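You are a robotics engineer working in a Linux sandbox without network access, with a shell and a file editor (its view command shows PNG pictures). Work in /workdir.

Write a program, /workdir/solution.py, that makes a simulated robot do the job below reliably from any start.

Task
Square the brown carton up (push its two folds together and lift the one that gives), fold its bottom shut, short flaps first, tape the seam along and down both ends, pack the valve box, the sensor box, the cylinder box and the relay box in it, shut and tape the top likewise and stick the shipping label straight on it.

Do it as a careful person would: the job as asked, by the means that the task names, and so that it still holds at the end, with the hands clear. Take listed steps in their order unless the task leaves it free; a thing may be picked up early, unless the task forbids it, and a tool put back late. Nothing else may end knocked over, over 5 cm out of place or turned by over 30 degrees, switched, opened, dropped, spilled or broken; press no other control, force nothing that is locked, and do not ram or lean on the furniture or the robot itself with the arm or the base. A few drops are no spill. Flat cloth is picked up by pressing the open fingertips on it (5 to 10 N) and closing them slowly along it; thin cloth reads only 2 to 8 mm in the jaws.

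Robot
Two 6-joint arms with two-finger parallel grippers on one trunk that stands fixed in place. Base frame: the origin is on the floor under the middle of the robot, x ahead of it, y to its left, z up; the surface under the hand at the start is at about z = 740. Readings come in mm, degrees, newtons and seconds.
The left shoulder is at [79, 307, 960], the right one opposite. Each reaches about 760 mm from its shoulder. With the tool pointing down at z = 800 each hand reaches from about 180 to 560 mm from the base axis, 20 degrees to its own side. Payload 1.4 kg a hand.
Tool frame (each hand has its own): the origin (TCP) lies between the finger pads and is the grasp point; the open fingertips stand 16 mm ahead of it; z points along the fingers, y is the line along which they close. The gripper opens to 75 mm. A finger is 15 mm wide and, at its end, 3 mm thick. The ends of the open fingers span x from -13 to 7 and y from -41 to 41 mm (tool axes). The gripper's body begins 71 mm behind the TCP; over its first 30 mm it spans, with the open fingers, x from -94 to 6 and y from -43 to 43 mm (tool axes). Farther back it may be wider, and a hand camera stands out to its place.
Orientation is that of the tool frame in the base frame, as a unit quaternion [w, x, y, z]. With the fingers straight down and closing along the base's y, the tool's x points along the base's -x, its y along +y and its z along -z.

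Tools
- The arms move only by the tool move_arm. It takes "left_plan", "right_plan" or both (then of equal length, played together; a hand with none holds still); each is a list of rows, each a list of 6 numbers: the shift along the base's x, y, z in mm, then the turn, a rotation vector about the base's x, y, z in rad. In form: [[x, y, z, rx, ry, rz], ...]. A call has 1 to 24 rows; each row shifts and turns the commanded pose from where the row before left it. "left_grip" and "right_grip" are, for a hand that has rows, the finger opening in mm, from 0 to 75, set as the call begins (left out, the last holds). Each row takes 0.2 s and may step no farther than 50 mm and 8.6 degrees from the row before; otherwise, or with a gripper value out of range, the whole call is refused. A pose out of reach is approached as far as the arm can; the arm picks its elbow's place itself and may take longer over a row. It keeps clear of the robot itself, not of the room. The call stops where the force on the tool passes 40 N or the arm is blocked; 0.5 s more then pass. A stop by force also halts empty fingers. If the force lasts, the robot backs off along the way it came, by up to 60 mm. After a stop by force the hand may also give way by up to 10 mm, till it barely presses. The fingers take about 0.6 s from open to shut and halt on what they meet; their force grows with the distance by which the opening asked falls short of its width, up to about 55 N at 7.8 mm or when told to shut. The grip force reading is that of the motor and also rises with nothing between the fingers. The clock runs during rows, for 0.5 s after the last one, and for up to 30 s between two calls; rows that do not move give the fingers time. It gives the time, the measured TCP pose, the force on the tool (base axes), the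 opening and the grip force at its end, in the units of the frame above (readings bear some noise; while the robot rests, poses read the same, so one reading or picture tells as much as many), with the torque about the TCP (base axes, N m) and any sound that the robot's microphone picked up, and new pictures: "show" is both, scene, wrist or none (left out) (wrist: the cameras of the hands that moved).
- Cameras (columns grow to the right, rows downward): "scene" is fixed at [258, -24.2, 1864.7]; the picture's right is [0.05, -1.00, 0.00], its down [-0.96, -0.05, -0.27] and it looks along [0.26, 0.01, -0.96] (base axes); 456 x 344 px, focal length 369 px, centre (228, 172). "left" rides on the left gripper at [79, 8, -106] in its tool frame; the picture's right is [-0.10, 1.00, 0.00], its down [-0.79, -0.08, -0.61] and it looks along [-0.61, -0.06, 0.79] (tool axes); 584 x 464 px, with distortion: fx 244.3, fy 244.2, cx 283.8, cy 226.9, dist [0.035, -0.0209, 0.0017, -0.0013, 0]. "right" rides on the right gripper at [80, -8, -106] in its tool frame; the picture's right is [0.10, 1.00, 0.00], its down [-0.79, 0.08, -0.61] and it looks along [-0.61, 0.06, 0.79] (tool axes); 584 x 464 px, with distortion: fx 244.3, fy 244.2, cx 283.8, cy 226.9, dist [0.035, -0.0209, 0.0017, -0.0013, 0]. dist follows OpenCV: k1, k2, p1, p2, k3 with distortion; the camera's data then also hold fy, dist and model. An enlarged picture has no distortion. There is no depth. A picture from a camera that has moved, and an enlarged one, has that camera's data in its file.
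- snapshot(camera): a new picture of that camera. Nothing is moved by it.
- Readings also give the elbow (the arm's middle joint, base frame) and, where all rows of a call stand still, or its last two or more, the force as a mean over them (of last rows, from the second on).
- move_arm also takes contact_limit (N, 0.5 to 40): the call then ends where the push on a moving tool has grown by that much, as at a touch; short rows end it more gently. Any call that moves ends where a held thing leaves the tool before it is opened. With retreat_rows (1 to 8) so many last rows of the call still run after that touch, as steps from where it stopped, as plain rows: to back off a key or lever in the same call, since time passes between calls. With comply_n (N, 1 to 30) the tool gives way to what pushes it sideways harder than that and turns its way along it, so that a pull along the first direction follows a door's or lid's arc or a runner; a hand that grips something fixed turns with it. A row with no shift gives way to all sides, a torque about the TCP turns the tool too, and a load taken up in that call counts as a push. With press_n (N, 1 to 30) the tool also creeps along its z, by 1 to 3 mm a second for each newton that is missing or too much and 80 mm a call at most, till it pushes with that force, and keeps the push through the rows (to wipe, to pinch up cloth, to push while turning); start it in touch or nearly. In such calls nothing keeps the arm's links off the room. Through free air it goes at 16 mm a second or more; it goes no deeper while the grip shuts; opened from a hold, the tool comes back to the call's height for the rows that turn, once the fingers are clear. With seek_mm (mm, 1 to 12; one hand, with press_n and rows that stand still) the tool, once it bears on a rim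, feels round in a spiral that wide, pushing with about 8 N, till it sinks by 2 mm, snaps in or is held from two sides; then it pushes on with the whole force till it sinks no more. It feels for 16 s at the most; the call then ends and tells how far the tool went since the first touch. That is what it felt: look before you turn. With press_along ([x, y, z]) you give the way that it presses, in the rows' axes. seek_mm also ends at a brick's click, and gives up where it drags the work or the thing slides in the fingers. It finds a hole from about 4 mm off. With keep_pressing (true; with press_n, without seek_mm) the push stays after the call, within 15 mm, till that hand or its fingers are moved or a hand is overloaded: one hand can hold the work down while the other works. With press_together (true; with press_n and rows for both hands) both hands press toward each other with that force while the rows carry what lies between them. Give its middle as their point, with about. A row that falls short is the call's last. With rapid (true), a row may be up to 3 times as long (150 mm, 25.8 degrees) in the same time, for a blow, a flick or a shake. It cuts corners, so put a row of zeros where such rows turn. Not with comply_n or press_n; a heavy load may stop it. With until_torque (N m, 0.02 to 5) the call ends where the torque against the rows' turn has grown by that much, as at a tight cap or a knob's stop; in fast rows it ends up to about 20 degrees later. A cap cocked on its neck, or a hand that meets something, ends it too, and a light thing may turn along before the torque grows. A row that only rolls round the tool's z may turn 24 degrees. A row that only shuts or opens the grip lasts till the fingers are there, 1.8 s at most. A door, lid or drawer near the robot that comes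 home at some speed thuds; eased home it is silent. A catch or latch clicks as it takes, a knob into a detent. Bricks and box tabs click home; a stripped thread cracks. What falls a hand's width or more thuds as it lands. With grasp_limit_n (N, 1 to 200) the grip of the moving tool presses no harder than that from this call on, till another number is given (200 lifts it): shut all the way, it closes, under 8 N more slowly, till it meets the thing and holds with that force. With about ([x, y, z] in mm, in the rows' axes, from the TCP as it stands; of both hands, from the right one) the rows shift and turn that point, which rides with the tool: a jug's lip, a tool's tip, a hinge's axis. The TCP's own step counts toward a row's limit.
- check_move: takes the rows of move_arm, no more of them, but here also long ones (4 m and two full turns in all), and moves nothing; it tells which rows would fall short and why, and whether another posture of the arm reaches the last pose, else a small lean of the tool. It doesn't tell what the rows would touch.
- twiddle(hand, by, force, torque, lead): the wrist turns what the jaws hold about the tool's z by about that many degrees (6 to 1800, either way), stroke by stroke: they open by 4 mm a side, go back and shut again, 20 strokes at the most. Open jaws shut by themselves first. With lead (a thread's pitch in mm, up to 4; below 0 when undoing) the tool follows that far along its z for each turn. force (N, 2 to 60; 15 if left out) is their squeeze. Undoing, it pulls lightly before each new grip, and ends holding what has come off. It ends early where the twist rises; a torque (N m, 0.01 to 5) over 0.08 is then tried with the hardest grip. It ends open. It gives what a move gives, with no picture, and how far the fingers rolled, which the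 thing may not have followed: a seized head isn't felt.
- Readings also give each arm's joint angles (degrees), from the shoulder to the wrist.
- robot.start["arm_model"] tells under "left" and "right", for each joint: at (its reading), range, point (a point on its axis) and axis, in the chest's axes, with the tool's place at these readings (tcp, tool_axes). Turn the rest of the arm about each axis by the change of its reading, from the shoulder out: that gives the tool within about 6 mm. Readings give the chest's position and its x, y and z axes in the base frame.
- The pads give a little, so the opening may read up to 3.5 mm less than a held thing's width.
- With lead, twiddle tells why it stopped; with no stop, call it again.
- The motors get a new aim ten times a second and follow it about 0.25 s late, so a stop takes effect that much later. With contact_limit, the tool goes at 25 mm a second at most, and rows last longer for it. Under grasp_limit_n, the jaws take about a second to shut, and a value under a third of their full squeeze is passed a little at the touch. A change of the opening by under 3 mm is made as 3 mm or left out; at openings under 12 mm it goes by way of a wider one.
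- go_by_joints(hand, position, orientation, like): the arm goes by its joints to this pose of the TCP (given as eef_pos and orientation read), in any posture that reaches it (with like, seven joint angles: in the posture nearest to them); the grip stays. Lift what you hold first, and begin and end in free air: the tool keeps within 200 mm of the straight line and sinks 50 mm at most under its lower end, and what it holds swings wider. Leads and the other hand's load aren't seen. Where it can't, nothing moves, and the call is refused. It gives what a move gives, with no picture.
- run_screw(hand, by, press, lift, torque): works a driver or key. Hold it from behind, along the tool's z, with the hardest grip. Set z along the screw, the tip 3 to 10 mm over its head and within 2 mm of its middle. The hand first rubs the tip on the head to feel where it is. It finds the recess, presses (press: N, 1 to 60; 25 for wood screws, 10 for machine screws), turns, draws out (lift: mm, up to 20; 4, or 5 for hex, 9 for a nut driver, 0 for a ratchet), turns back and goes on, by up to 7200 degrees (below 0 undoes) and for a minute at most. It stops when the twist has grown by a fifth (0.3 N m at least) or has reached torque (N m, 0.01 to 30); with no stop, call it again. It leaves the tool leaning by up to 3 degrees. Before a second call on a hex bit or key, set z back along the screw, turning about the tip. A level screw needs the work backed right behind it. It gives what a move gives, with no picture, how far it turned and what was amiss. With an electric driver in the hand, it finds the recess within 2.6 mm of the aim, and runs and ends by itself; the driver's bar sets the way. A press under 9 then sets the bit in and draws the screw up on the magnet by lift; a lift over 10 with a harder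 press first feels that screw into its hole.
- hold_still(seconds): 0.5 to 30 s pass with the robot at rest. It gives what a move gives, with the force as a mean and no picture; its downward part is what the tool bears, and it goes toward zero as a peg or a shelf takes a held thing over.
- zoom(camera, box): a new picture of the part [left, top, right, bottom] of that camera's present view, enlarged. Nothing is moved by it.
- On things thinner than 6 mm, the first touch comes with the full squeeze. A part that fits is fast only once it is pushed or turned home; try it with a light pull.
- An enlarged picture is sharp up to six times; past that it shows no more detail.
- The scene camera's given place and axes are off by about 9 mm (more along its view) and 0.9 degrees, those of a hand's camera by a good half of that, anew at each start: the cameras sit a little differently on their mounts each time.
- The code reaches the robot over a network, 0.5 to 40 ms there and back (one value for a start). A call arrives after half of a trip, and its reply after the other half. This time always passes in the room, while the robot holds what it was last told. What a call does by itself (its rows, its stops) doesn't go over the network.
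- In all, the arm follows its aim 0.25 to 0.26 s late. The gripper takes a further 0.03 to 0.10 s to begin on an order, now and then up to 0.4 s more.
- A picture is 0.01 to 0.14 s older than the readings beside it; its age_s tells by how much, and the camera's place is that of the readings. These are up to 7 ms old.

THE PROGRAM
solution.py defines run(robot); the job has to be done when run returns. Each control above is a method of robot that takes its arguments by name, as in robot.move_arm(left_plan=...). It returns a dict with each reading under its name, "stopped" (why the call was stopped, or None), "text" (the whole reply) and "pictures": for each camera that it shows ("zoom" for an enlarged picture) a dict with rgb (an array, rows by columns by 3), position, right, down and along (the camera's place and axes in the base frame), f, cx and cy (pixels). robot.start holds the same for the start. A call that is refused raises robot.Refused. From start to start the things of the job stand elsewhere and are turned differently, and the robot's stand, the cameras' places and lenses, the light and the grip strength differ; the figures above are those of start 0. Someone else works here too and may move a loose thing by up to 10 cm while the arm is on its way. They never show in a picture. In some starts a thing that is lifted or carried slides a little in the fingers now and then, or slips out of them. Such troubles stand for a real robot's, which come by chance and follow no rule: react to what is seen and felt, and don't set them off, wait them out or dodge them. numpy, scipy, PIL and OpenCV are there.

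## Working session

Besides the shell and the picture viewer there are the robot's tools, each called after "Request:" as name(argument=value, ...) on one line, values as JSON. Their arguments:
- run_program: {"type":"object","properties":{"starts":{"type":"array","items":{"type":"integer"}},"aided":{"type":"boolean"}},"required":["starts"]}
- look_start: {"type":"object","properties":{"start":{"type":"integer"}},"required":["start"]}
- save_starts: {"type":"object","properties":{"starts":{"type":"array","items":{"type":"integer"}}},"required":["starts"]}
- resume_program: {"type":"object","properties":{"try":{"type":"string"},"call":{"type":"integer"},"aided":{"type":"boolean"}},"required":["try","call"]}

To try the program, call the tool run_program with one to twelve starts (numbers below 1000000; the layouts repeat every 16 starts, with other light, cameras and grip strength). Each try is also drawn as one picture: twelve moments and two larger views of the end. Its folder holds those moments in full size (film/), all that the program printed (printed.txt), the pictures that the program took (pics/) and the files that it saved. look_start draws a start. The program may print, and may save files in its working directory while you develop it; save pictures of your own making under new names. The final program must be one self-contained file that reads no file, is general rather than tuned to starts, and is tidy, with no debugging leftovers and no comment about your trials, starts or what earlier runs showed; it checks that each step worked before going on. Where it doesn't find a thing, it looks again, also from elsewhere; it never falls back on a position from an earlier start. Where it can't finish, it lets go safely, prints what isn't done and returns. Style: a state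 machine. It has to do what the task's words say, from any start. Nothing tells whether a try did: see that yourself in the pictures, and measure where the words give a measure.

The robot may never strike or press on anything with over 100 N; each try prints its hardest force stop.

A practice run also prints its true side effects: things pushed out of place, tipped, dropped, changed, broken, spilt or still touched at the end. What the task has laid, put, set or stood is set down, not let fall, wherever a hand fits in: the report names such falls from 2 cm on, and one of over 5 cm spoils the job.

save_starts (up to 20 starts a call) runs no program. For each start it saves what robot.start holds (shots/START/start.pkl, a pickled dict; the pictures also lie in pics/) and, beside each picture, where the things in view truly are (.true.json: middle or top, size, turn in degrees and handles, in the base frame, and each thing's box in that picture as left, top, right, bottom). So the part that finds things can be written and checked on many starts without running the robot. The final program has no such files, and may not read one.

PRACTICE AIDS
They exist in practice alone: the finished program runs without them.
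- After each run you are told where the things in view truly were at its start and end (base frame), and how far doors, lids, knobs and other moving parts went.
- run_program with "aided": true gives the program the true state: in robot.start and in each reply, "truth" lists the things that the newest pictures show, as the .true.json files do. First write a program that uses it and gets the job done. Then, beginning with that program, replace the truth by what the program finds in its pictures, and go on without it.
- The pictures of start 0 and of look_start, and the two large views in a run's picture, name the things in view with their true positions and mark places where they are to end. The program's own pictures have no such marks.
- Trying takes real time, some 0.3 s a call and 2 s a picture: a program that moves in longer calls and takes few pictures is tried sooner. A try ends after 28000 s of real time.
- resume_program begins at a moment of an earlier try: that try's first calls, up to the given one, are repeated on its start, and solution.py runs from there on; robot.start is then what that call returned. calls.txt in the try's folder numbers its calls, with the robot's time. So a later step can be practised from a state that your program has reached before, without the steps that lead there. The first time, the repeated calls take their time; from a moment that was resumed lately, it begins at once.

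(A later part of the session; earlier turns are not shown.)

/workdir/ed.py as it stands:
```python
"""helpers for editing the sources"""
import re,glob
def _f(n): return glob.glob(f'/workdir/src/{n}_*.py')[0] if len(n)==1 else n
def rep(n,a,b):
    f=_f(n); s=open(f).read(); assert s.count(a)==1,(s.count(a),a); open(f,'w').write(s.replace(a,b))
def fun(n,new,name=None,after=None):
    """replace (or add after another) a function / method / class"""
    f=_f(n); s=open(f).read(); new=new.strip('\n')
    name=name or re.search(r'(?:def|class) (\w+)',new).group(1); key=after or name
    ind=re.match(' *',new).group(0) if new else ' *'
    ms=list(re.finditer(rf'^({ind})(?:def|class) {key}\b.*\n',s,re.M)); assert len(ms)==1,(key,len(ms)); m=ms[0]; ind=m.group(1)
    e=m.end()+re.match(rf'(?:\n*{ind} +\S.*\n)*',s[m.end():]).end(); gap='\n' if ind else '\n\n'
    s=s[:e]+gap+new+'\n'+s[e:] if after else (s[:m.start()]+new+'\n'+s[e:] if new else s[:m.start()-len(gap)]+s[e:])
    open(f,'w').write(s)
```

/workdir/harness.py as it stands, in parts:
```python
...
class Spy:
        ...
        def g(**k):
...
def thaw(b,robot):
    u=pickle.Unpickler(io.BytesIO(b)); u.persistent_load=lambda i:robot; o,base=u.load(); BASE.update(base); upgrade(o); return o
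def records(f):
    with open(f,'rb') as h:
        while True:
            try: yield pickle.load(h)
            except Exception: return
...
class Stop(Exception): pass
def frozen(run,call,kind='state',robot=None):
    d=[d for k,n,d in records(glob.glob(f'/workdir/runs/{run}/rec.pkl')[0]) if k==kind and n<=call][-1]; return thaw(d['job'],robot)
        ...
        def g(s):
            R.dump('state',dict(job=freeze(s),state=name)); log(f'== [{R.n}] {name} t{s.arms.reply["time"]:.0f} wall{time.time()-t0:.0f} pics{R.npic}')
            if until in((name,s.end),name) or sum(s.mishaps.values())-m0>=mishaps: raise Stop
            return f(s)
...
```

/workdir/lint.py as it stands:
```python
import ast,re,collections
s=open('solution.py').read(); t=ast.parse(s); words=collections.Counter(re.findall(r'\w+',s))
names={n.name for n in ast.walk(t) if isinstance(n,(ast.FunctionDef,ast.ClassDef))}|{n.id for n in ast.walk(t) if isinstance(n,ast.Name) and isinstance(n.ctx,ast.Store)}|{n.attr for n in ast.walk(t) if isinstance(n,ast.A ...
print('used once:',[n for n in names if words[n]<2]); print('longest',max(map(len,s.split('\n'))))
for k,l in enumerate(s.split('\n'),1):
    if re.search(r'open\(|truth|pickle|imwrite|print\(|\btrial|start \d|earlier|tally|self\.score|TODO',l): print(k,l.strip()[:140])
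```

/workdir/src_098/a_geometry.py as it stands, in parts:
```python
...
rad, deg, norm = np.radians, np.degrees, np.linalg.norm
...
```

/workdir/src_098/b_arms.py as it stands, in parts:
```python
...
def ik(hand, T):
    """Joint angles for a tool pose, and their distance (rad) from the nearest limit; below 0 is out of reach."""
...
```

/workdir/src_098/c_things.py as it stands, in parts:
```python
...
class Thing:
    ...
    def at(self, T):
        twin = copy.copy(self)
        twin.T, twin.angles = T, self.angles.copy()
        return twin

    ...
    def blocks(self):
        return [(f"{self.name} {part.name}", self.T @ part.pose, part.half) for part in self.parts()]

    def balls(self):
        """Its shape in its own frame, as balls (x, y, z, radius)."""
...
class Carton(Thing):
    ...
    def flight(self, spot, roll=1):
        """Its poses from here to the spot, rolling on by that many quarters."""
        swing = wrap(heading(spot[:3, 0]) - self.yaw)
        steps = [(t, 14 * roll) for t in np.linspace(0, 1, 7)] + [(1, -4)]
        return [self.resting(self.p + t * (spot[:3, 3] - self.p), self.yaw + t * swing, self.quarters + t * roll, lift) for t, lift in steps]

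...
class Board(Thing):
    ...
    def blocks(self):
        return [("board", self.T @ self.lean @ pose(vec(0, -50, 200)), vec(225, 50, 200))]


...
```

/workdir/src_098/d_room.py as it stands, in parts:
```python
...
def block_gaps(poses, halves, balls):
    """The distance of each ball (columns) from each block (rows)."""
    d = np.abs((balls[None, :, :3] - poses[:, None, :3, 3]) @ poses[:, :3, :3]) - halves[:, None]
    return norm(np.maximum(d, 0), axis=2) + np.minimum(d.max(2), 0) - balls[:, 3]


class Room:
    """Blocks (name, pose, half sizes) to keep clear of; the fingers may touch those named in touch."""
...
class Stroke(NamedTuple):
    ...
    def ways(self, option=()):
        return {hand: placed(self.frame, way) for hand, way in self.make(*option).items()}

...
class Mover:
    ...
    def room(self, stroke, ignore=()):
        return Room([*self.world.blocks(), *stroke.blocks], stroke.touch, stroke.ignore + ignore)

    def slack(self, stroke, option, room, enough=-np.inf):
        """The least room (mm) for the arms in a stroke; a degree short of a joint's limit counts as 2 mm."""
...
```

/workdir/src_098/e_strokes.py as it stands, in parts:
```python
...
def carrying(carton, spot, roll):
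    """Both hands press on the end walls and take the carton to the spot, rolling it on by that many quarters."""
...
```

View /workdir/runs/101_start59/stop.png

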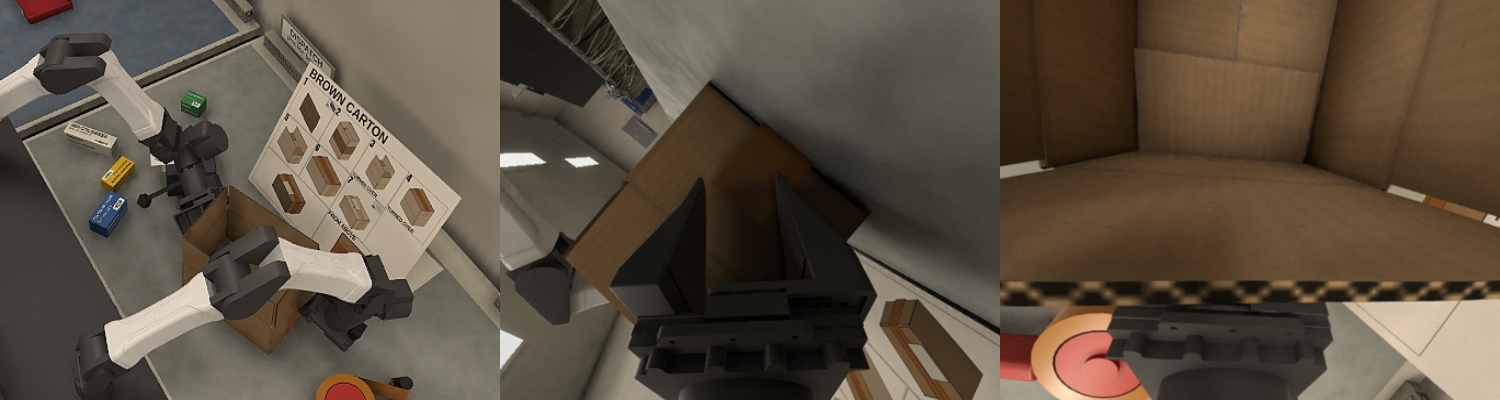

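```bash
cd /workdir && cat > /tmp/t.py <<'E'
import sys; sys.path.insert(0,'/workdir')
from replay import *
j=frozen('100_start59',212); w=j.world; c=w.carton
s=carrying(c,j.packing_spot,1); fl=c.flight(j.packing_spot,1)
for lean in (52,60,68,75):
  for slope in (15,30,45):
    way=s.ways([0,39,45,lean,slope])['right']; out=[]
    for T,p in zip(fl,way[3:]):
        r=Room(c.at(T).blocks()); B=s.balls('right',ik('right',p.pose)[0]); g=block_gaps(r.poses,r.halves,B)[:,18:]; out.append(f'{g.min():.0f}({18+g.min(0).argmin()})')
    print(lean,slope,*out,deg(ik('right',way[-3].pose)[0]).round(), round(j.mover.slack(s,[0,39,45,lean,slope],j.mover.room(s))))
for lean in (28,35,39):
  for slope in (30,45,60):
    way=s.ways([0,lean,slope,52,30])['left']; out=[]
    for T,p in zip(fl,way[3:]):
        r=Room(c.at(T).blocks()); B=s.balls('left',ik('left',p.pose)[0]); g=block_gaps(r.poses,r.halves,B)[:,18:]; out.append(f'{g.min():.0f}({18+g.min(0).argmin()})')
    print('L',lean,slope,*out)
import collections,re
n=collections.Counter()
for f in sorted(glob.glob('runs/09[57]*/rec.pkl')):
    ds=[d for k,_,d in records(f) if k=='state' and d['state']=='turn_over']
    for i,d in enumerate(ds[1:]): n[i,tuple(thaw(d['job'],None).chosen)]+=1
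print(sorted(n.items()))
E
./py /tmp/t.py
```

```text
52 15 17(30) 19(30) 20(30) 20(30) 20(30) 18(30) 15(30) 11(30) [-24.  72.  52.  75.  51.  30.] -5
52 30 9(30) 11(30) 15(30) 17(30) 19(30) 20(30) 17(30) 19(30) [-21.  90.  14. 102.  60.  38.] -66
52 45 27(30) 19(30) 11(30) 9(30) 12(30) 10(30) 9(30) 12(30) [-19.  90.  14. 109.  68.  45.] -88
60 15 10(30) 13(30) 15(30) 16(30) 15(30) 13(30) 10(30) 5(30) [-23.  61.  68.  61.  55.  36.] 6
60 30 -5(30) 1(30) 6(30) 11(30) 14(30) 15(30) 16(30) 15(30) [-20.  71.  47.  80.  65.  42.] -37
60 45 18(30) 8(30) -2(30) -5(30) 2(30) 7(30) 11(29) 14(30) [-17.  88.  14. 105.  73.  49.] -73
68 15 13(29) 16(29) 17(29) 17(29) 17(29) 15(29) 12(29) 7(30) [-22.  53.  80.  49.  60.  42.] 13
68 30 -10(30) -2(30) 10(30) 14(29) 16(29) 17(29) 17(29) 16(29) [-18.  61.  61.  68.  70.  46.] 13
68 45 15(30) 5(30) -6(30) -10(30) -1(30) 11(29) 10(29) 16(29) [-16.  83.  19.  99.  78.  52.] -67
75 15 11(28) 12(28) 13(28) 14(28) 13(28) 11(28) 8(28) 5(30) [-20.  46.  89.  40.  65.  46.] 13
75 30 -14(30) -4(30) 8(29) 11(28) 12(28) 13(28) 14(28) 13(28) [-17.  55.  70.  60.  75.  50.] 13
75 45 12(30) 2(30) -8(30) -13(30) -3(30) 8(29) 9(28) 13(28) [-14.  70.  41.  85.  83.  54.] -62
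L 28 30 36(23) 36(23) 36(23) 36(23) 36(23) 36(23) 36(23) 36(23)
L 28 45 36(22) 36(22) 36(22) 36(22) 36(22) 36(22) 36(22) 36(22)
L 28 60 35(22) 35(22) 35(22) 35(22) 35(22) 35(22) 35(22) 35(22)
L 35 30 23(23) 23(23) 23(23) 23(23) 23(23) 23(23) 23(23) 23(23)
L 35 45 23(22) 23(22) 23(22) 23(22) 23(22) 23(22) 23(22) 23(22)
L 35 60 23(22) 23(22) 23(22) 23(22) 23(22) 23(22) 23(22) 23(22)
L 39 30 16(23) 16(23) 16(23) 16(23) 16(23) 16(23) 16(23) 16(23)
L 39 45 15(22) 15(22) 15(22) 15(22) 15(22) 15(22) 15(22) 15(22)
L 39 60 17(22) 17(22) 17(22) 17(22) 17(22) 17(22) 17(22) 17(22)
[((0, (0, 28, 45, 60, 15)), 15), ((0, (0, 28, 45, 60, 30)), 1), ((0, (0, 28, 45, 68, 15)), 1), ((0, (0, 28, 45, 68, 30)), 1), ((0, (0, 28, 60, 60, 15)), 1), ((0, (0, 35, 30, 60, 15)), 1), ((0, (0, 35, 45, 60, 15)), 2), ((0, (0, 35, 45, 68, 15)), 1), ((0, (0, 35, 45, 68, 30)), 1), ((1, (0, 28, 45, 68, 30)), 3), ((1, (0, 28, 60, 60, 15)), 1), ((1, (0, 35, 45, 52, 15)), 1), ((1, (0, 35, 45, 60, 15)), 10), ((1, (0, 35, 45, 68, 15)), 3), ((1, (0, 35, 45, 68, 30)), 1), ((1, (0, 35, 45, 75, 30)), 2), ((1, (0, 39, 45, 52, 15)), 2), ((1, (0, 39, 45, 68, 15)), 1)]
```

```bash
cd /workdir && cat > /tmp/e.py <<'E'
import sys; sys.path.insert(0,'/workdir')
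from ed import rep
rep('e','(52, 60, 68, 75), (30, 15, 45))','(52, 60, 68, 75), (15, 30) if roll else (30, 15, 45))')
E
./py /tmp/e.py && grep -n "def choices" -A5 src/*.py | cut -c1-200 && ./py dry.py 2>&1 | tail -18 | cut -c1-200 && ./py build.py && ./py lint.py | tail; cat build.py
```

```text
src/e_strokes.py:11:def choices(*axes):
src/e_strokes.py-12-    """Every mix of the axes' values, led by a cost that grows with the place of each value in its axis."""
src/e_strokes.py-13-    return [(3.0 * sum(k for k, _ in mix), *(value for _, value in mix)) for mix in itertools.product(*map(enumerate, axes))]
src/e_strokes.py-14-
src/e_strokes.py-15-
src/e_strokes.py-16-def in_step(moments):
1 f(450,-70,92) o(450,-70,92) s(430,-130,118) t(450,-150,131) p(440,-230,112) pack 3 gun 0/0 sim 632 calls 325 pics 129 cpu 15 check_label
0 f(450,-70,92) o(450,-70,92) s(430,-130,118) t(450,-150,131) p(440,-230,112) pack 3 gun 1/1 sim 672 calls 355 pics 136 cpu 17 check_label
3 f(450,-30,76) o(450,-70,92) s(430,-130,118) t(430,-150,128) p(440,-230,112) pack 2 gun 0/0 sim 599 calls 295 pics 123 cpu 17 check_label
2 f(450,-70,92) o(450,-70,92) s(430,-130,118) t(450,-150,131) p(440,-230,112) pack 3 gun 0/0 sim 605 calls 315 pics 127 cpu 19 check_label
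5 f(435,-50,84) o(450,-70,92) s(430,-130,118) t(450,-150,131) p(440,-230,112) pack 3 gun 0/0 sim 615 calls 314 pics 127 cpu 15 check_label
4 f(405,-210,92) o(405,-210,100) s(420,-250,112) t(430,-170,128) p(430,-230,112) pack 2 gun 1/1 sim 648 calls 336 pics 132 cpu 21 check_label
6 f(375,-150,92) o(375,-150,92) s(400,-210,118) t(430,-190,128) p(440,-230,112) pack 2 gun 0/0 sim 625 calls 324 pics 129 cpu 15 check_label
7 f(450,-130,92) o(450,-130,92) s(460,-130,118) t(460,-150,131) p(460,-230,112) pack 4 gun 1/1 sim 672 calls 347 pics 134 cpu 22 check_label
8 f(450,-70,92) o(450,-70,92) s(430,-130,118) t(450,-150,131) p(440,-230,112) pack 3 gun 0/0 sim 640 calls 334 pics 131 cpu 15 check_label
9 f(435,-70,92) o(435,-70,92) s(430,-130,118) t(450,-150,131) p(440,-230,112) pack 2 gun 0/0 sim 629 calls 326 pics 129 cpu 16 check_label
10 f(450,-70,92) o(450,-70,92) s(450,-130,118) t(450,-150,131) p(450,-230,112) pack 4 gun 1/1 sim 696 calls 368 pics 138 cpu 20 check_label
11 f(390,-90,84) o(405,-130,100) s(430,-150,118) t(430,-150,128) p(440,-230,112) pack 4 gun 0/0 sim 634 calls 322 pics 129 cpu 22 check_label
12 f(420,-210,92) o(420,-230,92) s(420,-230,118) t(430,-190,128) p(440,-230,120) pack 2 gun 0/0 sim 623 calls 316 pics 127 cpu 27 check_label
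13 f(450,-70,92) o(450,-70,92) s(430,-130,118) t(450,-150,131) p(440,-230,112) pack 3 gun 0/0 sim 620 calls 323 pics 129 cpu 15 check_label
14 f(435,-70,92) o(435,-70,92) s(430,-130,118) t(450,-150,131) p(440,-230,112) pack 3 gun 0/0 sim 598 calls 312 pics 127 cpu 13 check_label
15 f(450,-70,92) o(450,-70,92) s(430,-130,118) t(450,-150,131) p(440,-230,112) pack 4 gun 0/0 sim 653 calls 333 pics 131 cpu 18 check_label
2490 lines
used once: []
longest 167
1965 print(f"{step[0]}: {trouble}")
1978 print("not done: " + ", ".join(missing) if missing else "all done")
"""joins the sources into one file: build.py [name]"""
import glob,re,sys
parts=[re.sub(r'^from [a-z]_\w+ import \*\n','',open(f).read()).strip('\n') for f in sorted(glob.glob('/workdir/src/?_*.py'))]
s='\n\n\n'.join(parts)+'\n'
s=re.sub(r'^ +self\.(tally|score) = .*\n','',s,flags=re.M)
s,n=re.subn(r'    def exerted\(.*\n(?:        .*\n)+\n','',s); assert n==1
open('/workdir/'+(sys.argv[1] if len(sys.argv)>1 else 'solution.py'),'w').write(s); compile(s,'s','exec'); print(s.count('\n'),'lines')
```

Request:
run_program(starts=[70,71,72,73,74,75,76,77,78,79,80,81])

```text
start 70: the program ran to its end; ended at 818 s after 556 calls; force stops 0; side effects: none; picture: runs/103_start70/film.png
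truly, at the start (base frame, mm): brown carton middle [420.0, -305.0, 742.0], turned -90.0 degrees; valve box middle [594.0, 38.0, 758.0], turned -134.0 degrees; brown carton inside top [375.0, -305.0, 818.0], turned -90.0 degrees; sensor box middle [478.0, -114.0, 754.0], turned 33.0 degrees; cylinder box middle [332.0, 37.0, 756.0], turned -138.0 degrees; relay box middle [344.0, -75.0, 757.0], turned -103.0 degrees; shipping label middle [565.0, -90.0, 815.0], turned -90.0 degrees; brown carton back bottom flap middle [331.0, -455.0, 751.0], turned to 0.0 degrees (shut 90.0, open 0.0); brown carton front bottom flap middle [331.0, -305.0, 742.0], turned to 0.0 degrees (shut 90.0, open 0.0); brown carton back wall middle [420.0, -455.0, 751.0], turned to 178.0 degrees (shut 90.0, open 0.0); brown carton left bottom flap middle [335.0, -270.0, 748.0], turned to 0.0 degrees (shut 90.0, open 0.0); brown carton left wall middle [420.0, -270.0, 748.0], turned to 2.0 degrees (shut 90.0, open 0.0); brown carton back top flap middle [509.0, -455.0, 751.0], turned to 0.0 degrees (shut 90.0, open 0.0); brown carton front top flap middle [509.0, -305.0, 742.0], turned to 0.0 degrees (shut 90.0, open 0.0); brown carton left top flap middle [505.0, -270.0, 748.0], turned to 0.0 degrees (shut 90.0, open 0.0); red scrap tray middle [470.0, 650.0, 752.0], turned -90.0 degrees
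truly, at the end (base frame, mm): brown carton middle [488.0, -125.0, 792.0], turned -54.0 degrees; shipping label middle [393.0, -199.0, 845.0], turned -146.0 degrees; red scrap tray middle [470.0, 650.0, 752.0], turned -90.0 degrees; red tape gun middle [472.0, -694.0, 769.0], turned 10.0 degrees
truly, parts that move: brown carton back bottom flap turns from 90 (shut) to 0 (open) degrees: 0 at the start, -10.4 to 90.6 on the way, 90 at the end; brown carton front bottom flap turns from 90 (shut) to 0 (open) degrees: 0 at the start, -2.8 to 90.5 on the way, 90 at the end; brown carton back wall turns from 90 (shut) to 0 (open) degrees: 178 at the start, 45 to 178 on the way, 92.6 at the end; brown carton left bottom flap turns from 90 (shut) to 0 (open) degrees: 0 at the start, 0 to 172 on the way, 89.7 at the end; brown carton left wall turns from 90 (shut) to 0 (open) degrees: 2 at the start, 2 to 135 on the way, 87.4 at the end; brown carton back top flap turns from 90 (shut) to 0 (open) degrees: 0 at the start, -1.3 to 90.6 on the way, 90.4 at the end; brown carton front top flap turns from 90 (shut) to 0 (open) degrees: 0 at the start, -0.9 to 90.5 on the way, 90.5 at the end; brown carton left top flap turns from 90 (shut) to 0 (open) degrees: 0 at the start, 0 to 172 on the way, 98.7 at the end
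fold_short_flaps: a flap did not fold
all done

start 71: the program ran to its end; ended at 1010 s after 655 calls; force stops 0; side effects: none; picture: runs/103_start71/film.png
truly, at the start (base frame, mm): brown carton middle [547.0, -290.0, 742.0], turned -105.0 degrees; valve box middle [527.0, 158.0, 758.0], turned -95.0 degrees; brown carton inside top [504.0, -278.0, 818.0], turned -105.0 degrees; sensor box middle [637.0, -102.0, 754.0], turned 167.0 degrees; cylinder box middle [498.0, 29.0, 756.0], turned 55.0 degrees; relay box middle [664.0, 148.0, 757.0], turned 91.0 degrees; shipping label middle [740.0, -58.0, 815.0], turned -75.0 degrees; brown carton left bottom flap middle [474.0, -234.0, 748.0], turned to 0.0 degrees (shut 90.0, open 0.0); brown carton front bottom flap middle [461.0, -266.0, 742.0], turned to 0.0 degrees (shut 90.0, open 0.0); brown carton back bottom flap middle [421.0, -411.0, 751.0], turned to 0.0 degrees (shut 90.0, open 0.0); brown carton left wall middle [556.0, -256.0, 748.0], turned to 2.0 degrees (shut 90.0, open 0.0); brown carton back wall middle [507.0, -434.0, 751.0], turned to 178.0 degrees (shut 90.0, open 0.0); brown carton right wall middle [497.0, -469.0, 744.0], turned to 2.0 degrees (shut 90.0, open 0.0); brown carton left top flap middle [638.0, -279.0, 748.0], turned to 0.0 degrees (shut 90.0, open 0.0); brown carton front top flap middle [632.0, -314.0, 742.0], turned to 0.0 degrees (shut 90.0, open 0.0); brown carton back top flap middle [592.0, -458.0, 751.0], turned to 0.0 degrees (shut 90.0, open 0.0)
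truly, at the end (base frame, mm): brown carton middle [528.0, -95.0, 792.0], turned -49.0 degrees; shipping label middle [440.0, -172.0, 845.0], turned -138.0 degrees
truly, parts that move: brown carton left bottom flap turns from 90 (shut) to 0 (open) degrees: 0 at the start, 0 to 172 on the way, 89.7 at the end; brown carton front bottom flap turns from 90 (shut) to 0 (open) degrees: 0 at the start, -3.1 to 90.5 on the way, 90 at the end; brown carton back bottom flap turns from 90 (shut) to 0 (open) degrees: 0 at the start, -9.6 to 90.9 on the way, 90 at the end; brown carton left wall turns from 90 (shut) to 0 (open) degrees: 2 at the start, 2 to 135 on the way, 87.4 at the end; brown carton back wall turns from 90 (shut) to 0 (open) degrees: 178 at the start, 45 to 178 on the way, 92.6 at the end; brown carton right wall turns from 90 (shut) to 0 (open) degrees: 2 at the start, 2 to 135 on the way, 87.4 at the end; brown carton left top flap turns from 90 (shut) to 0 (open) degrees: 0 at the start, 0 to 172 on the way, 103.6 at the end; brown carton front top flap turns from 90 (shut) to 0 (open) degrees: 0 at the start, -0.8 to 90.7 on the way, 90.6 at the end
slide: the arm was stopped (stopped in row 1 (right hand): the held thing left the tool; the commanded pose is now the measured one)
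tape: the arm was stopped (stopped in row 9 (right hand): the held thing left the tool; the commanded pose is now the measured one)
pack: the arm was stopped (stopped in row 3 (left hand): the held thing left the tool; the commanded pose is now the measured one)
all done

start 72: the program ran to its end; ended at 546 s after 412 calls; force stops 0; side effects: none; picture: runs/103_start72/film.png
truly, at the start (base frame, mm): brown carton middle [520.0, -205.0, 742.0], turned -90.0 degrees; valve box middle [675.0, 183.0, 758.0], turned -8.0 degrees; brown carton inside top [475.0, -205.0, 818.0], turned -90.0 degrees; sensor box middle [573.0, -12.0, 754.0], turned -66.0 degrees; cylinder box middle [459.0, 126.0, 756.0], turned 84.0 degrees; relay box middle [384.0, -9.0, 757.0], turned -151.0 degrees; shipping label middle [665.0, 10.0, 815.0], turned -90.0 degrees; brown carton front bottom flap middle [431.0, -205.0, 742.0], turned to 0.0 degrees (shut 90.0, open 0.0); brown carton left bottom flap middle [435.0, -170.0, 748.0], turned to 0.0 degrees (shut 90.0, open 0.0); brown carton back bottom flap middle [431.0, -355.0, 751.0], turned to 0.0 degrees (shut 90.0, open 0.0); brown carton left wall middle [520.0, -170.0, 748.0], turned to 2.0 degrees (shut 90.0, open 0.0); brown carton back wall middle [520.0, -355.0, 751.0], turned to 178.0 degrees (shut 90.0, open 0.0); brown carton left top flap middle [605.0, -170.0, 748.0], turned to 0.0 degrees (shut 90.0, open 0.0); brown carton front top flap middle [609.0, -205.0, 742.0], turned to 0.0 degrees (shut 90.0, open 0.0); brown carton back top flap middle [609.0, -355.0, 751.0], turned to 0.0 degrees (shut 90.0, open 0.0)
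truly, at the end (base frame, mm): brown carton middle [508.0, -207.0, 792.0], turned -72.0 degrees; valve box middle [386.0, -241.0, 764.0], turned -73.0 degrees; sensor box middle [474.0, -218.0, 761.0], turned 107.0 degrees; cylinder box middle [459.0, 126.0, 756.0], turned 84.0 degrees; relay box middle [498.0, 47.0, 765.0], turned 152.0 degrees; shipping label middle [665.0, 10.0, 815.0], turned -90.0 degrees; brown carton back top flap middle [364.0, -260.0, 881.0], turned to 0.2 degrees (shut 90.0, open 0.0); brown carton right top flap middle [470.0, -340.0, 877.0], turned to 0.0 degrees (shut 90.0, open 0.0); brown carton back wall middle [364.0, -260.0, 792.0], turned to 92.6 degrees (shut 90.0, open 0.0)
truly, parts that move: brown carton front bottom flap turns from 90 (shut) to 0 (open) degrees: 0 at the start, -2.6 to 90.5 on the way, 90.3 at the end; brown carton left bottom flap turns from 90 (shut) to 0 (open) degrees: 0 at the start, 0 to 172 on the way, 90 at the end; brown carton back bottom flap turns from 90 (shut) to 0 (open) degrees: 0 at the start, -11.3 to 90.7 on the way, 90.2 at the end; brown carton left wall turns from 90 (shut) to 0 (open) degrees: 2 at the start, 2 to 132.5 on the way, 87.4 at the end; brown carton back wall turns from 90 (shut) to 0 (open) degrees: 178 at the start, 47.5 to 178 on the way, 92.6 at the end; brown carton left top flap turns from 90 (shut) to 0 (open) degrees: 0 at the start, 0 to 3.9 on the way, 1.1 at the end; brown carton front top flap turns from 90 (shut) to 0 (open) degrees: 0 at the start, 0 to 2 on the way, 0.9 at the end; brown carton back top flap turns from 90 (shut) to 0 (open) degrees: 0 at the start, -0.6 to 9.9 on the way, 0.2 at the end
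pack: no clear way to take the cylinder box
pack: no clear way to take the cylinder box
pack: no clear way to take the cylinder box
pack: no clear way to take the cylinder box
pack: no clear way to take the cylinder box
not done: boxes packed, top shut, top taped, tape gun put back, label stuck on

start 73: the program ran to its end; ended at 806 s after 574 calls; force stops 1, the hardest at 40 N; side effects: none; picture: runs/103_start73/film.png
truly, at the start (base frame, mm): brown carton middle [477.0, -153.0, 742.0], turned -82.0 degrees; valve box middle [434.0, 100.0, 758.0], turned -24.0 degrees; brown carton inside top [433.0, -159.0, 818.0], turned -82.0 degrees; sensor box middle [338.0, -15.0, 754.0], turned 172.0 degrees; cylinder box middle [312.0, 83.0, 756.0], turned 41.0 degrees; relay box middle [551.0, 118.0, 757.0], turned -96.0 degrees; shipping label middle [624.0, 10.0, 815.0], turned -102.0 degrees; brown carton left bottom flap middle [388.0, -130.0, 748.0], turned to 0.0 degrees (shut 90.0, open 0.0); brown carton front bottom flap middle [389.0, -165.0, 742.0], turned to 0.0 degrees (shut 90.0, open 0.0); brown carton back bottom flap middle [410.0, -314.0, 751.0], turned to 0.0 degrees (shut 90.0, open 0.0); brown carton left wall middle [472.0, -118.0, 748.0], turned to 2.0 degrees (shut 90.0, open 0.0); brown carton back wall middle [498.0, -302.0, 751.0], turned to 178.0 degrees (shut 90.0, open 0.0); brown carton left top flap middle [556.0, -107.0, 748.0], turned to 0.0 degrees (shut 90.0, open 0.0); label feeder middle [655.0, 3.0, 777.0], turned -102.0 degrees; brown carton front top flap middle [565.0, -141.0, 742.0], turned to 0.0 degrees (shut 90.0, open 0.0); brown carton back top flap middle [586.0, -289.0, 751.0], turned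 to 0.0 degrees (shut 90.0, open 0.0)
truly, at the end (base frame, mm): brown carton middle [499.0, -108.0, 792.0], turned -48.0 degrees; shipping label middle [410.0, -192.0, 846.0], turned -139.0 degrees; red tape gun middle [474.0, -592.0, 769.0], turned 25.0 degrees
truly, parts that move: brown carton left bottom flap turns from 90 (shut) to 0 (open) degrees: 0 at the start, 0 to 172 on the way, 89.7 at the end; brown carton front bottom flap turns from 90 (shut) to 0 (open) degrees: 0 at the start, -1.5 to 90.5 on the way, 90 at the end; brown carton back bottom flap turns from 90 (shut) to 0 (open) degrees: 0 at the start, -10 to 90.6 on the way, 90 at the end; brown carton left wall turns from 90 (shut) to 0 (open) degrees: 2 at the start, 2 to 135 on the way, 87.4 at the end; brown carton back wall turns from 90 (shut) to 0 (open) degrees: 178 at the start, 45 to 178 on the way, 92.6 at the end; brown carton left top flap turns from 90 (shut) to 0 (open) degrees: 0 at the start, 0 to 172 on the way, 98.4 at the end; brown carton front top flap turns from 90 (shut) to 0 (open) degrees: 0 at the start, -1 to 90.5 on the way, 90.5 at the end; brown carton back top flap turns from 90 (shut) to 0 (open) degrees: 0 at the start, -0.8 to 90.6 on the way, 90.4 at the end
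fold_short_flaps: the arm was stopped (stopped in row 6 (left hand): the force on the tool passed its limit at 40 N (the readings are from after the stop); the commanded pose is now the measured one)
all done

start 74: the program ran to its end; ended at 833 s after 561 calls; force stops 0; side effects: none; picture: runs/103_start74/film.png
truly, at the start (base frame, mm): brown carton middle [560.0, -212.0, 742.0], turned -106.0 degrees; valve box middle [432.0, 139.0, 758.0], turned -137.0 degrees; brown carton inside top [517.0, -200.0, 818.0], turned -106.0 degrees; sensor box middle [579.0, 6.0, 754.0], turned 105.0 degrees; cylinder box middle [382.0, -46.0, 756.0], turned -121.0 degrees; relay box middle [477.0, 41.0, 757.0], turned 133.0 degrees; shipping label middle [712.0, -17.0, 815.0], turned -110.0 degrees; brown carton front bottom flap middle [474.0, -187.0, 742.0], turned to 0.0 degrees (shut 90.0, open 0.0); brown carton back bottom flap middle [432.0, -331.0, 751.0], turned to 0.0 degrees (shut 90.0, open 0.0); brown carton left bottom flap middle [488.0, -155.0, 748.0], turned to 0.0 degrees (shut 90.0, open 0.0); brown carton back wall middle [518.0, -356.0, 751.0], turned to 178.0 degrees (shut 90.0, open 0.0); brown carton left wall middle [569.0, -179.0, 748.0], turned to 2.0 degrees (shut 90.0, open 0.0); brown carton front top flap middle [645.0, -237.0, 742.0], turned to 0.0 degrees (shut 90.0, open 0.0); brown carton left top flap middle [651.0, -202.0, 748.0], turned to 0.0 degrees (shut 90.0, open 0.0); brown carton back top flap middle [603.0, -381.0, 751.0], turned to 0.0 degrees (shut 90.0, open 0.0)
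truly, at the end (base frame, mm): brown carton middle [508.0, -101.0, 792.0], turned -50.0 degrees; shipping label middle [422.0, -179.0, 845.0], turned -139.0 degrees
truly, parts that move: brown carton front bottom flap turns from 90 (shut) to 0 (open) degrees: 0 at the start, -1.6 to 90.5 on the way, 90 at the end; brown carton back bottom flap turns from 90 (shut) to 0 (open) degrees: 0 at the start, -9.4 to 90.7 on the way, 90 at the end; brown carton left bottom flap turns from 90 (shut) to 0 (open) degrees: 0 at the start, 0 to 172 on the way, 89.7 at the end; brown carton back wall turns from 90 (shut) to 0 (open) degrees: 178 at the start, 45 to 178 on the way, 92.6 at the end; brown carton left wall turns from 90 (shut) to 0 (open) degrees: 2 at the start, 2 to 135 on the way, 87.4 at the end; brown carton front top flap turns from 90 (shut) to 0 (open) degrees: 0 at the start, -0.9 to 90.5 on the way, 90.5 at the end; brown carton left top flap turns from 90 (shut) to 0 (open) degrees: 0 at the start, 0 to 172 on the way, 98.9 at the end; brown carton back top flap turns from 90 (shut) to 0 (open) degrees: 0 at the start, -1.1 to 90.6 on the way, 90.4 at the end
all done

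start 75: the program ran to its end; ended at 817 s after 560 calls; force stops 0; side effects: none; picture: runs/103_start75/film.png
truly, at the start (base frame, mm): valve box middle [247.0, -40.0, 758.0], turned -88.0 degrees; brown carton inside top [387.0, -114.0, 818.0], turned -95.0 degrees; sensor box middle [334.0, 163.0, 754.0], turned -155.0 degrees; cylinder box middle [325.0, 285.0, 756.0], turned -54.0 degrees; relay box middle [586.0, 254.0, 757.0], turned -60.0 degrees; shipping label middle [450.0, 108.0, 815.0], turned -115.0 degrees; brown carton left bottom flap middle [350.0, -75.0, 748.0], turned to 0.0 degrees (shut 90.0, open 0.0); brown carton front bottom flap middle [343.0, -109.0, 742.0], turned to 0.0 degrees (shut 90.0, open 0.0); brown carton left wall middle [435.0, -83.0, 748.0], turned to 2.0 degrees (shut 90.0, open 0.0); brown carton back bottom flap middle [329.0, -259.0, 751.0], turned to 0.0 degrees (shut 90.0, open 0.0); brown carton back wall middle [417.0, -267.0, 751.0], turned to 178.0 degrees (shut 90.0, open 0.0); brown carton left top flap middle [519.0, -91.0, 748.0], turned to 0.0 degrees (shut 90.0, open 0.0); brown carton front top flap middle [520.0, -126.0, 742.0], turned to 0.0 degrees (shut 90.0, open 0.0); label feeder middle [478.0, 95.0, 777.0], turned -115.0 degrees; brown carton back top flap middle [505.0, -276.0, 751.0], turned to 0.0 degrees (shut 90.0, open 0.0); red scrap tray middle [420.0, 800.0, 752.0], turned -90.0 degrees
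truly, at the end (base frame, mm): brown carton middle [498.0, -105.0, 792.0], turned -50.0 degrees; shipping label middle [412.0, -185.0, 845.0], turned -141.0 degrees; red tape gun middle [419.0, -549.0, 769.0], turned 17.0 degrees; label feeder middle [478.0, 95.0, 777.0], turned -115.0 degrees
truly, parts that move: brown carton left bottom flap turns from 90 (shut) to 0 (open) degrees: 0 at the start, 0 to 172 on the way, 89.7 at the end; brown carton front bottom flap turns from 90 (shut) to 0 (open) degrees: 0 at the start, 0 to 90.5 on the way, 90 at the end; brown carton left wall turns from 90 (shut) to 0 (open) degrees: 2 at the start, 2 to 135 on the way, 87.4 at the end; brown carton back bottom flap turns from 90 (shut) to 0 (open) degrees: 0 at the start, -6.4 to 90.7 on the way, 90 at the end; brown carton back wall turns from 90 (shut) to 0 (open) degrees: 178 at the start, 45 to 178 on the way, 92.6 at the end; brown carton left top flap turns from 90 (shut) to 0 (open) degrees: 0 at the start, 0 to 172 on the way, 99.7 at the end; brown carton front top flap turns from 90 (shut) to 0 (open) degrees: 0 at the start, -0.3 to 90.6 on the way, 90.5 at the end; brown carton back top flap turns from 90 (shut) to 0 (open) degrees: 0 at the start, 0 to 90.6 on the way, 90.4 at the end
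slide: the arm was stopped (out of reach)
all done

start 76: the program ran to its end; ended at 869 s after 578 calls; force stops 1, the hardest at 40 N; side effects: none; picture: runs/103_start76/film.png
truly, at the start (base frame, mm): valve box middle [367.0, -83.0, 758.0], turned 2.0 degrees; brown carton inside top [493.0, -249.0, 818.0], turned -103.0 degrees; sensor box middle [655.0, 177.0, 754.0], turned -132.0 degrees; cylinder box middle [367.0, 45.0, 756.0], turned 129.0 degrees; relay box middle [461.0, 177.0, 757.0], turned 39.0 degrees; shipping label middle [497.0, -13.0, 815.0], turned -59.0 degrees; brown carton left bottom flap middle [462.0, -206.0, 748.0], turned to 0.0 degrees (shut 90.0, open 0.0); brown carton front bottom flap middle [450.0, -239.0, 742.0], turned to 0.0 degrees (shut 90.0, open 0.0); brown carton left wall middle [545.0, -225.0, 748.0], turned to 2.0 degrees (shut 90.0, open 0.0); brown carton back bottom flap middle [415.0, -385.0, 751.0], turned to 0.0 degrees (shut 90.0, open 0.0); brown carton back wall middle [502.0, -405.0, 751.0], turned to 178.0 degrees (shut 90.0, open 0.0); label feeder middle [524.0, 3.0, 777.0], turned -59.0 degrees; brown carton left top flap middle [627.0, -245.0, 748.0], turned to 0.0 degrees (shut 90.0, open 0.0); brown carton front top flap middle [623.0, -280.0, 742.0], turned to 0.0 degrees (shut 90.0, open 0.0); brown carton back top flap middle [588.0, -426.0, 751.0], turned to 0.0 degrees (shut 90.0, open 0.0); red scrap tray middle [520.0, 700.0, 752.0], turned -90.0 degrees
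truly, at the end (base frame, mm): brown carton middle [488.0, -148.0, 792.0], turned -52.0 degrees; shipping label middle [394.0, -222.0, 845.0], turned -141.0 degrees
truly, parts that move: brown carton left bottom flap turns from 90 (shut) to 0 (open) degrees: 0 at the start, 0 to 172 on the way, 89.7 at the end; brown carton front bottom flap turns from 90 (shut) to 0 (open) degrees: 0 at the start, -0.5 to 90.5 on the way, 90 at the end; brown carton left wall turns from 90 (shut) to 0 (open) degrees: 2 at the start, 2 to 135 on the way, 87.4 at the end; brown carton back bottom flap turns from 90 (shut) to 0 (open) degrees: 0 at the start, -10.4 to 90.7 on the way, 90 at the end; brown carton back wall turns from 90 (shut) to 0 (open) degrees: 178 at the start, 45 to 178 on the way, 92.6 at the end; brown carton left top flap turns from 90 (shut) to 0 (open) degrees: 0 at the start, 0 to 172 on the way, 99.6 at the end; brown carton front top flap turns from 90 (shut) to 0 (open) degrees: 0 at the start, -0.1 to 90.6 on the way, 90.5 at the end; brown carton back top flap turns from 90 (shut) to 0 (open) degrees: 0 at the start, -0.2 to 90.6 on the way, 90.4 at the end
stick_label: the arm was stopped (stopped in row 21 (right hand): the force on the tool passed its limit at 40 N (the readings are from after the stop); the commanded pose is now the measured one)
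all done

start 77: the program ran to its end; ended at 805 s after 546 calls; force stops 0; side effects: none; picture: runs/103_start77/film.png
truly, at the start (base frame, mm): brown carton middle [471.0, -189.0, 742.0], turned -73.0 degrees; valve box middle [549.0, 4.0, 758.0], turned -11.0 degrees; brown carton inside top [428.0, -202.0, 818.0], turned -73.0 degrees; sensor box middle [665.0, 247.0, 754.0], turned -51.0 degrees; cylinder box middle [437.0, 79.0, 756.0], turned 7.0 degrees; relay box middle [439.0, 222.0, 757.0], turned -39.0 degrees; shipping label middle [682.0, 13.0, 815.0], turned -89.0 degrees; brown carton left bottom flap middle [379.0, -180.0, 748.0], turned to 0.0 degrees (shut 90.0, open 0.0); brown carton front bottom flap middle [386.0, -215.0, 742.0], turned to 0.0 degrees (shut 90.0, open 0.0); brown carton left wall middle [461.0, -156.0, 748.0], turned to 2.0 degrees (shut 90.0, open 0.0); brown carton back bottom flap middle [429.0, -359.0, 751.0], turned to 0.0 degrees (shut 90.0, open 0.0); brown carton back wall middle [514.0, -333.0, 751.0], turned to 178.0 degrees (shut 90.0, open 0.0); brown carton left top flap middle [542.0, -131.0, 748.0], turned to 0.0 degrees (shut 90.0, open 0.0); brown carton front top flap middle [556.0, -163.0, 742.0], turned to 0.0 degrees (shut 90.0, open 0.0); brown carton back top flap middle [599.0, -307.0, 751.0], turned to 0.0 degrees (shut 90.0, open 0.0)
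truly, at the end (base frame, mm): brown carton middle [505.0, -104.0, 792.0], turned -50.0 degrees; shipping label middle [415.0, -183.0, 846.0], turned -140.0 degrees
truly, parts that move: brown carton left bottom flap turns from 90 (shut) to 0 (open) degrees: 0 at the start, 0 to 172 on the way, 89.7 at the end; brown carton front bottom flap turns from 90 (shut) to 0 (open) degrees: 0 at the start, -1.5 to 90.6 on the way, 90 at the end; brown carton left wall turns from 90 (shut) to 0 (open) degrees: 2 at the start, 2 to 135 on the way, 87.4 at the end; brown carton back bottom flap turns from 90 (shut) to 0 (open) degrees: 0 at the start, -10.3 to 90.9 on the way, 90 at the end; brown carton back wall turns from 90 (shut) to 0 (open) degrees: 178 at the start, 45 to 178 on the way, 92.6 at the end; brown carton left top flap turns from 90 (shut) to 0 (open) degrees: 0 at the start, 0 to 172 on the way, 98.9 at the end; brown carton front top flap turns from 90 (shut) to 0 (open) degrees: 0 at the start, -1.2 to 90.5 on the way, 90.5 at the end; brown carton back top flap turns from 90 (shut) to 0 (open) degrees: 0 at the start, -0.7 to 90.6 on the way, 90.4 at the end
all done

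start 78: the program ran to its end; ended at 777 s after 536 calls; force stops 0; side effects: none; picture: runs/103_start78/film.png
truly, at the start (base frame, mm): brown carton middle [470.0, -205.0, 742.0], turned -90.0 degrees; valve box middle [669.0, 112.0, 758.0], turned 172.0 degrees; brown carton inside top [425.0, -205.0, 818.0], turned -90.0 degrees; sensor box middle [483.0, 261.0, 754.0], turned 2.0 degrees; cylinder box middle [391.0, 44.0, 756.0], turned -81.0 degrees; relay box middle [518.0, 183.0, 757.0], turned -68.0 degrees; shipping label middle [615.0, 10.0, 815.0], turned -90.0 degrees; brown carton front bottom flap middle [381.0, -205.0, 742.0], turned to 0.0 degrees (shut 90.0, open 0.0); brown carton left bottom flap middle [385.0, -170.0, 748.0], turned to 0.0 degrees (shut 90.0, open 0.0); brown carton back bottom flap middle [381.0, -355.0, 751.0], turned to 0.0 degrees (shut 90.0, open 0.0); brown carton left wall middle [470.0, -170.0, 748.0], turned to 2.0 degrees (shut 90.0, open 0.0); brown carton back wall middle [470.0, -355.0, 751.0], turned to 178.0 degrees (shut 90.0, open 0.0); brown carton left top flap middle [555.0, -170.0, 748.0], turned to 0.0 degrees (shut 90.0, open 0.0); brown carton front top flap middle [559.0, -205.0, 742.0], turned to 0.0 degrees (shut 90.0, open 0.0); brown carton back top flap middle [559.0, -355.0, 751.0], turned to 0.0 degrees (shut 90.0, open 0.0); label feeder middle [646.0, 10.0, 777.0], turned -90.0 degrees
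truly, at the end (base frame, mm): brown carton middle [506.0, -111.0, 792.0], turned -49.0 degrees; shipping label middle [419.0, -190.0, 845.0], turned -141.0 degrees
truly, parts that move: brown carton front bottom flap turns from 90 (shut) to 0 (open) degrees: 0 at the start, -2.2 to 90.5 on the way, 90 at the end; brown carton left bottom flap turns from 90 (shut) to 0 (open) degrees: 0 at the start, 0 to 172 on the way, 89.7 at the end; brown carton back bottom flap turns from 90 (shut) to 0 (open) degrees: 0 at the start, -9.9 to 90.6 on the way, 90 at the end; brown carton left wall turns from 90 (shut) to 0 (open) degrees: 2 at the start, 2 to 135 on the way, 87.6 at the end; brown carton back wall turns from 90 (shut) to 0 (open) degrees: 178 at the start, 45 to 178 on the way, 92.4 at the end; brown carton left top flap turns from 90 (shut) to 0 (open) degrees: 0 at the start, 0 to 172 on the way, 98.8 at the end; brown carton front top flap turns from 90 (shut) to 0 (open) degrees: 0 at the start, -1.7 to 90.5 on the way, 90.5 at the end; brown carton back top flap turns from 90 (shut) to 0 (open) degrees: 0 at the start, -0.9 to 90.6 on the way, 90.5 at the end
all done

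start 79: the program ran to its end; ended at 784 s after 539 calls; force stops 0; side effects: none; picture: runs/103_start79/film.png
truly, at the start (base frame, mm): brown carton middle [446.0, -217.0, 742.0], turned -82.0 degrees; valve box middle [375.0, 65.0, 758.0], turned 145.0 degrees; brown carton inside top [402.0, -224.0, 818.0], turned -82.0 degrees; sensor box middle [361.0, 217.0, 754.0], turned 71.0 degrees; cylinder box middle [480.0, 123.0, 756.0], turned -97.0 degrees; relay box middle [654.0, 272.0, 757.0], turned -132.0 degrees; shipping label middle [605.0, 66.0, 815.0], turned -87.0 degrees; brown carton left bottom flap middle [357.0, -195.0, 748.0], turned to 0.0 degrees (shut 90.0, open 0.0); brown carton front bottom flap middle [359.0, -230.0, 742.0], turned to 0.0 degrees (shut 90.0, open 0.0); brown carton left wall middle [441.0, -182.0, 748.0], turned to 2.0 degrees (shut 90.0, open 0.0); brown carton left top flap middle [525.0, -170.0, 748.0], turned to 0.0 degrees (shut 90.0, open 0.0); brown carton back bottom flap middle [381.0, -378.0, 751.0], turned to 0.0 degrees (shut 90.0, open 0.0); brown carton front top flap middle [534.0, -204.0, 742.0], turned to 0.0 degrees (shut 90.0, open 0.0); brown carton back wall middle [468.0, -365.0, 751.0], turned to 178.0 degrees (shut 90.0, open 0.0); brown carton back top flap middle [556.0, -352.0, 751.0], turned to 0.0 degrees (shut 90.0, open 0.0); red scrap tray middle [520.0, 750.0, 752.0], turned -90.0 degrees
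truly, at the end (base frame, mm): brown carton middle [508.0, -103.0, 792.0], turned -46.0 degrees; shipping label middle [424.0, -186.0, 845.0], turned -136.0 degrees; red tape gun middle [525.0, -593.0, 769.0], turned 24.0 degrees
truly, parts that move: brown carton left bottom flap turns from 90 (shut) to 0 (open) degrees: 0 at the start, 0 to 172 on the way, 89.7 at the end; brown carton front bottom flap turns from 90 (shut) to 0 (open) degrees: 0 at the start, -1.7 to 90.6 on the way, 90 at the end; brown carton left wall turns from 90 (shut) to 0 (open) degrees: 2 at the start, 2 to 135 on the way, 87.5 at the end; brown carton left top flap turns from 90 (shut) to 0 (open) degrees: 0 at the start, 0 to 172 on the way, 98.5 at the end; brown carton back bottom flap turns from 90 (shut) to 0 (open) degrees: 0 at the start, -11.4 to 90.6 on the way, 90 at the end; brown carton front top flap turns from 90 (shut) to 0 (open) degrees: 0 at the start, -1.2 to 90.5 on the way, 90.5 at the end; brown carton back wall turns from 90 (shut) to 0 (open) degrees: 178 at the start, 45 to 178 on the way, 92.5 at the end; brown carton back top flap turns from 90 (shut) to 0 (open) degrees: 0 at the start, -0.6 to 90.6 on the way, 90.4 at the end
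all done

start 80: the program ran to its end; ended at 734 s after 559 calls; force stops 0; side effects: none; picture: runs/103_start80/film.png
truly, at the start (base frame, mm): brown carton middle [520.0, -255.0, 742.0], turned -90.0 degrees; valve box middle [570.0, -93.0, 758.0], turned -175.0 degrees; brown carton inside top [475.0, -255.0, 818.0], turned -90.0 degrees; sensor box middle [627.0, 161.0, 754.0], turned 123.0 degrees; cylinder box middle [505.0, 33.0, 756.0], turned 67.0 degrees; relay box middle [389.0, 53.0, 757.0], turned -84.0 degrees; shipping label middle [665.0, -40.0, 815.0], turned -90.0 degrees; brown carton left bottom flap middle [435.0, -220.0, 748.0], turned to 0.0 degrees (shut 90.0, open 0.0); brown carton front bottom flap middle [431.0, -255.0, 742.0], turned to 0.0 degrees (shut 90.0, open 0.0); brown carton back bottom flap middle [431.0, -405.0, 751.0], turned to 0.0 degrees (shut 90.0, open 0.0); brown carton left wall middle [520.0, -220.0, 748.0], turned to 2.0 degrees (shut 90.0, open 0.0); brown carton back wall middle [520.0, -405.0, 751.0], turned to 178.0 degrees (shut 90.0, open 0.0); brown carton left top flap middle [605.0, -220.0, 748.0], turned to 0.0 degrees (shut 90.0, open 0.0); brown carton front top flap middle [609.0, -255.0, 742.0], turned to 0.0 degrees (shut 90.0, open 0.0); brown carton back top flap middle [609.0, -405.0, 751.0], turned to 0.0 degrees (shut 90.0, open 0.0)
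truly, at the end (base frame, mm): brown carton middle [509.0, -104.0, 792.0], turned -52.0 degrees; valve box middle [408.0, -185.0, 765.0], turned 128.0 degrees; brown carton inside top [448.0, -151.0, 748.0], turned -52.0 degrees; sensor box middle [486.0, -123.0, 761.0], turned -50.0 degrees; cylinder box middle [442.0, -143.0, 763.0], turned 129.0 degrees; relay box middle [484.0, -126.0, 792.0], turned 128.0 degrees; shipping label middle [665.0, -40.0, 815.0], turned -90.0 degrees
truly, parts that move: brown carton left bottom flap turns from 90 (shut) to 0 (open) degrees: 0 at the start, 0 to 172 on the way, 89.7 at the end; brown carton front bottom flap turns from 90 (shut) to 0 (open) degrees: 0 at the start, -0.8 to 90.6 on the way, 90 at the end; brown carton back bottom flap turns from 90 (shut) to 0 (open) degrees: 0 at the start, -10 to 90.8 on the way, 90 at the end; brown carton left wall turns from 90 (shut) to 0 (open) degrees: 2 at the start, 2 to 135 on the way, 87.4 at the end; brown carton back wall turns from 90 (shut) to 0 (open) degrees: 178 at the start, 45 to 178 on the way, 92.6 at the end; brown carton left top flap turns from 90 (shut) to 0 (open) degrees: 0 at the start, 0 to 172 on the way, 99.2 at the end; brown carton front top flap turns from 90 (shut) to 0 (open) degrees: 0 at the start, -1 to 90.5 on the way, 47.6 at the end; brown carton back top flap turns from 90 (shut) to 0 (open) degrees: 0 at the start, -0.7 to 90.6 on the way, 46.3 at the end
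check_tape: the arm was stopped (stopped in row 24 (right hand): the held thing left the tool; the commanded pose is now the measured one)
pack: the arm was stopped (stopped in row 6 (left hand): the held thing left the tool; the commanded pose is now the measured one)
fetch_gun: no clear way to take the tape gun
fetch_gun: no clear way to take the tape gun
fetch_gun: no clear way to take the tape gun
fetch_gun: no clear way to take the tape gun
fetch_gun: no clear way to take the tape gun
not done: top taped, tape gun put back, label stuck on

start 81: the program ran to its end; ended at 805 s after 570 calls; force stops 0; side effects: none; picture: runs/103_start81/film.png
truly, at the start (base frame, mm): brown carton middle [520.0, -205.0, 742.0], turned -90.0 degrees; valve box middle [457.0, 202.0, 758.0], turned -145.0 degrees; brown carton inside top [475.0, -205.0, 818.0], turned -90.0 degrees; sensor box middle [409.0, 15.0, 754.0], turned -85.0 degrees; cylinder box middle [610.0, 170.0, 756.0], turned 90.0 degrees; relay box middle [574.0, -47.0, 757.0], turned 66.0 degrees; shipping label middle [665.0, 10.0, 815.0], turned -90.0 degrees; brown carton front bottom flap middle [431.0, -205.0, 742.0], turned to 0.0 degrees (shut 90.0, open 0.0); brown carton left bottom flap middle [435.0, -170.0, 748.0], turned to 0.0 degrees (shut 90.0, open 0.0); brown carton back bottom flap middle [431.0, -355.0, 751.0], turned to 0.0 degrees (shut 90.0, open 0.0); brown carton left wall middle [520.0, -170.0, 748.0], turned to 2.0 degrees (shut 90.0, open 0.0); brown carton back wall middle [520.0, -355.0, 751.0], turned to 178.0 degrees (shut 90.0, open 0.0); brown carton left top flap middle [605.0, -170.0, 748.0], turned to 0.0 degrees (shut 90.0, open 0.0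); brown carton front top flap middle [609.0, -205.0, 742.0], turned to 0.0 degrees (shut 90.0, open 0.0); brown carton back top flap middle [609.0, -355.0, 751.0], turned to 0.0 degrees (shut 90.0, open 0.0)
truly, at the end (base frame, mm): brown carton middle [508.0, -103.0, 792.0], turned -48.0 degrees; shipping label middle [424.0, -183.0, 845.0], turned -140.0 degrees
truly, parts that move: brown carton front bottom flap turns from 90 (shut) to 0 (open) degrees: 0 at the start, -2.3 to 90.7 on the way, 90 at the end; brown carton left bottom flap turns from 90 (shut) to 0 (open) degrees: 0 at the start, 0 to 172 on the way, 89.7 at the end; brown carton back bottom flap turns from 90 (shut) to 0 (open) degrees: 0 at the start, -10.4 to 90.8 on the way, 90 at the end; brown carton left wall turns from 90 (shut) to 0 (open) degrees: 2 at the start, 2 to 132.6 on the way, 87.4 at the end; brown carton back wall turns from 90 (shut) to 0 (open) degrees: 178 at the start, 47.4 to 178 on the way, 92.6 at the end; brown carton left top flap turns from 90 (shut) to 0 (open) degrees: 0 at the start, 0 to 172 on the way, 99.2 at the end; brown carton front top flap turns from 90 (shut) to 0 (open) degrees: 0 at the start, -0.8 to 90.5 on the way, 90.5 at the end; brown carton back top flap turns from 90 (shut) to 0 (open) degrees: 0 at the start, -1.1 to 90.6 on the way, 90.4 at the end
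slide: the grip missed the sensor box
all done
```

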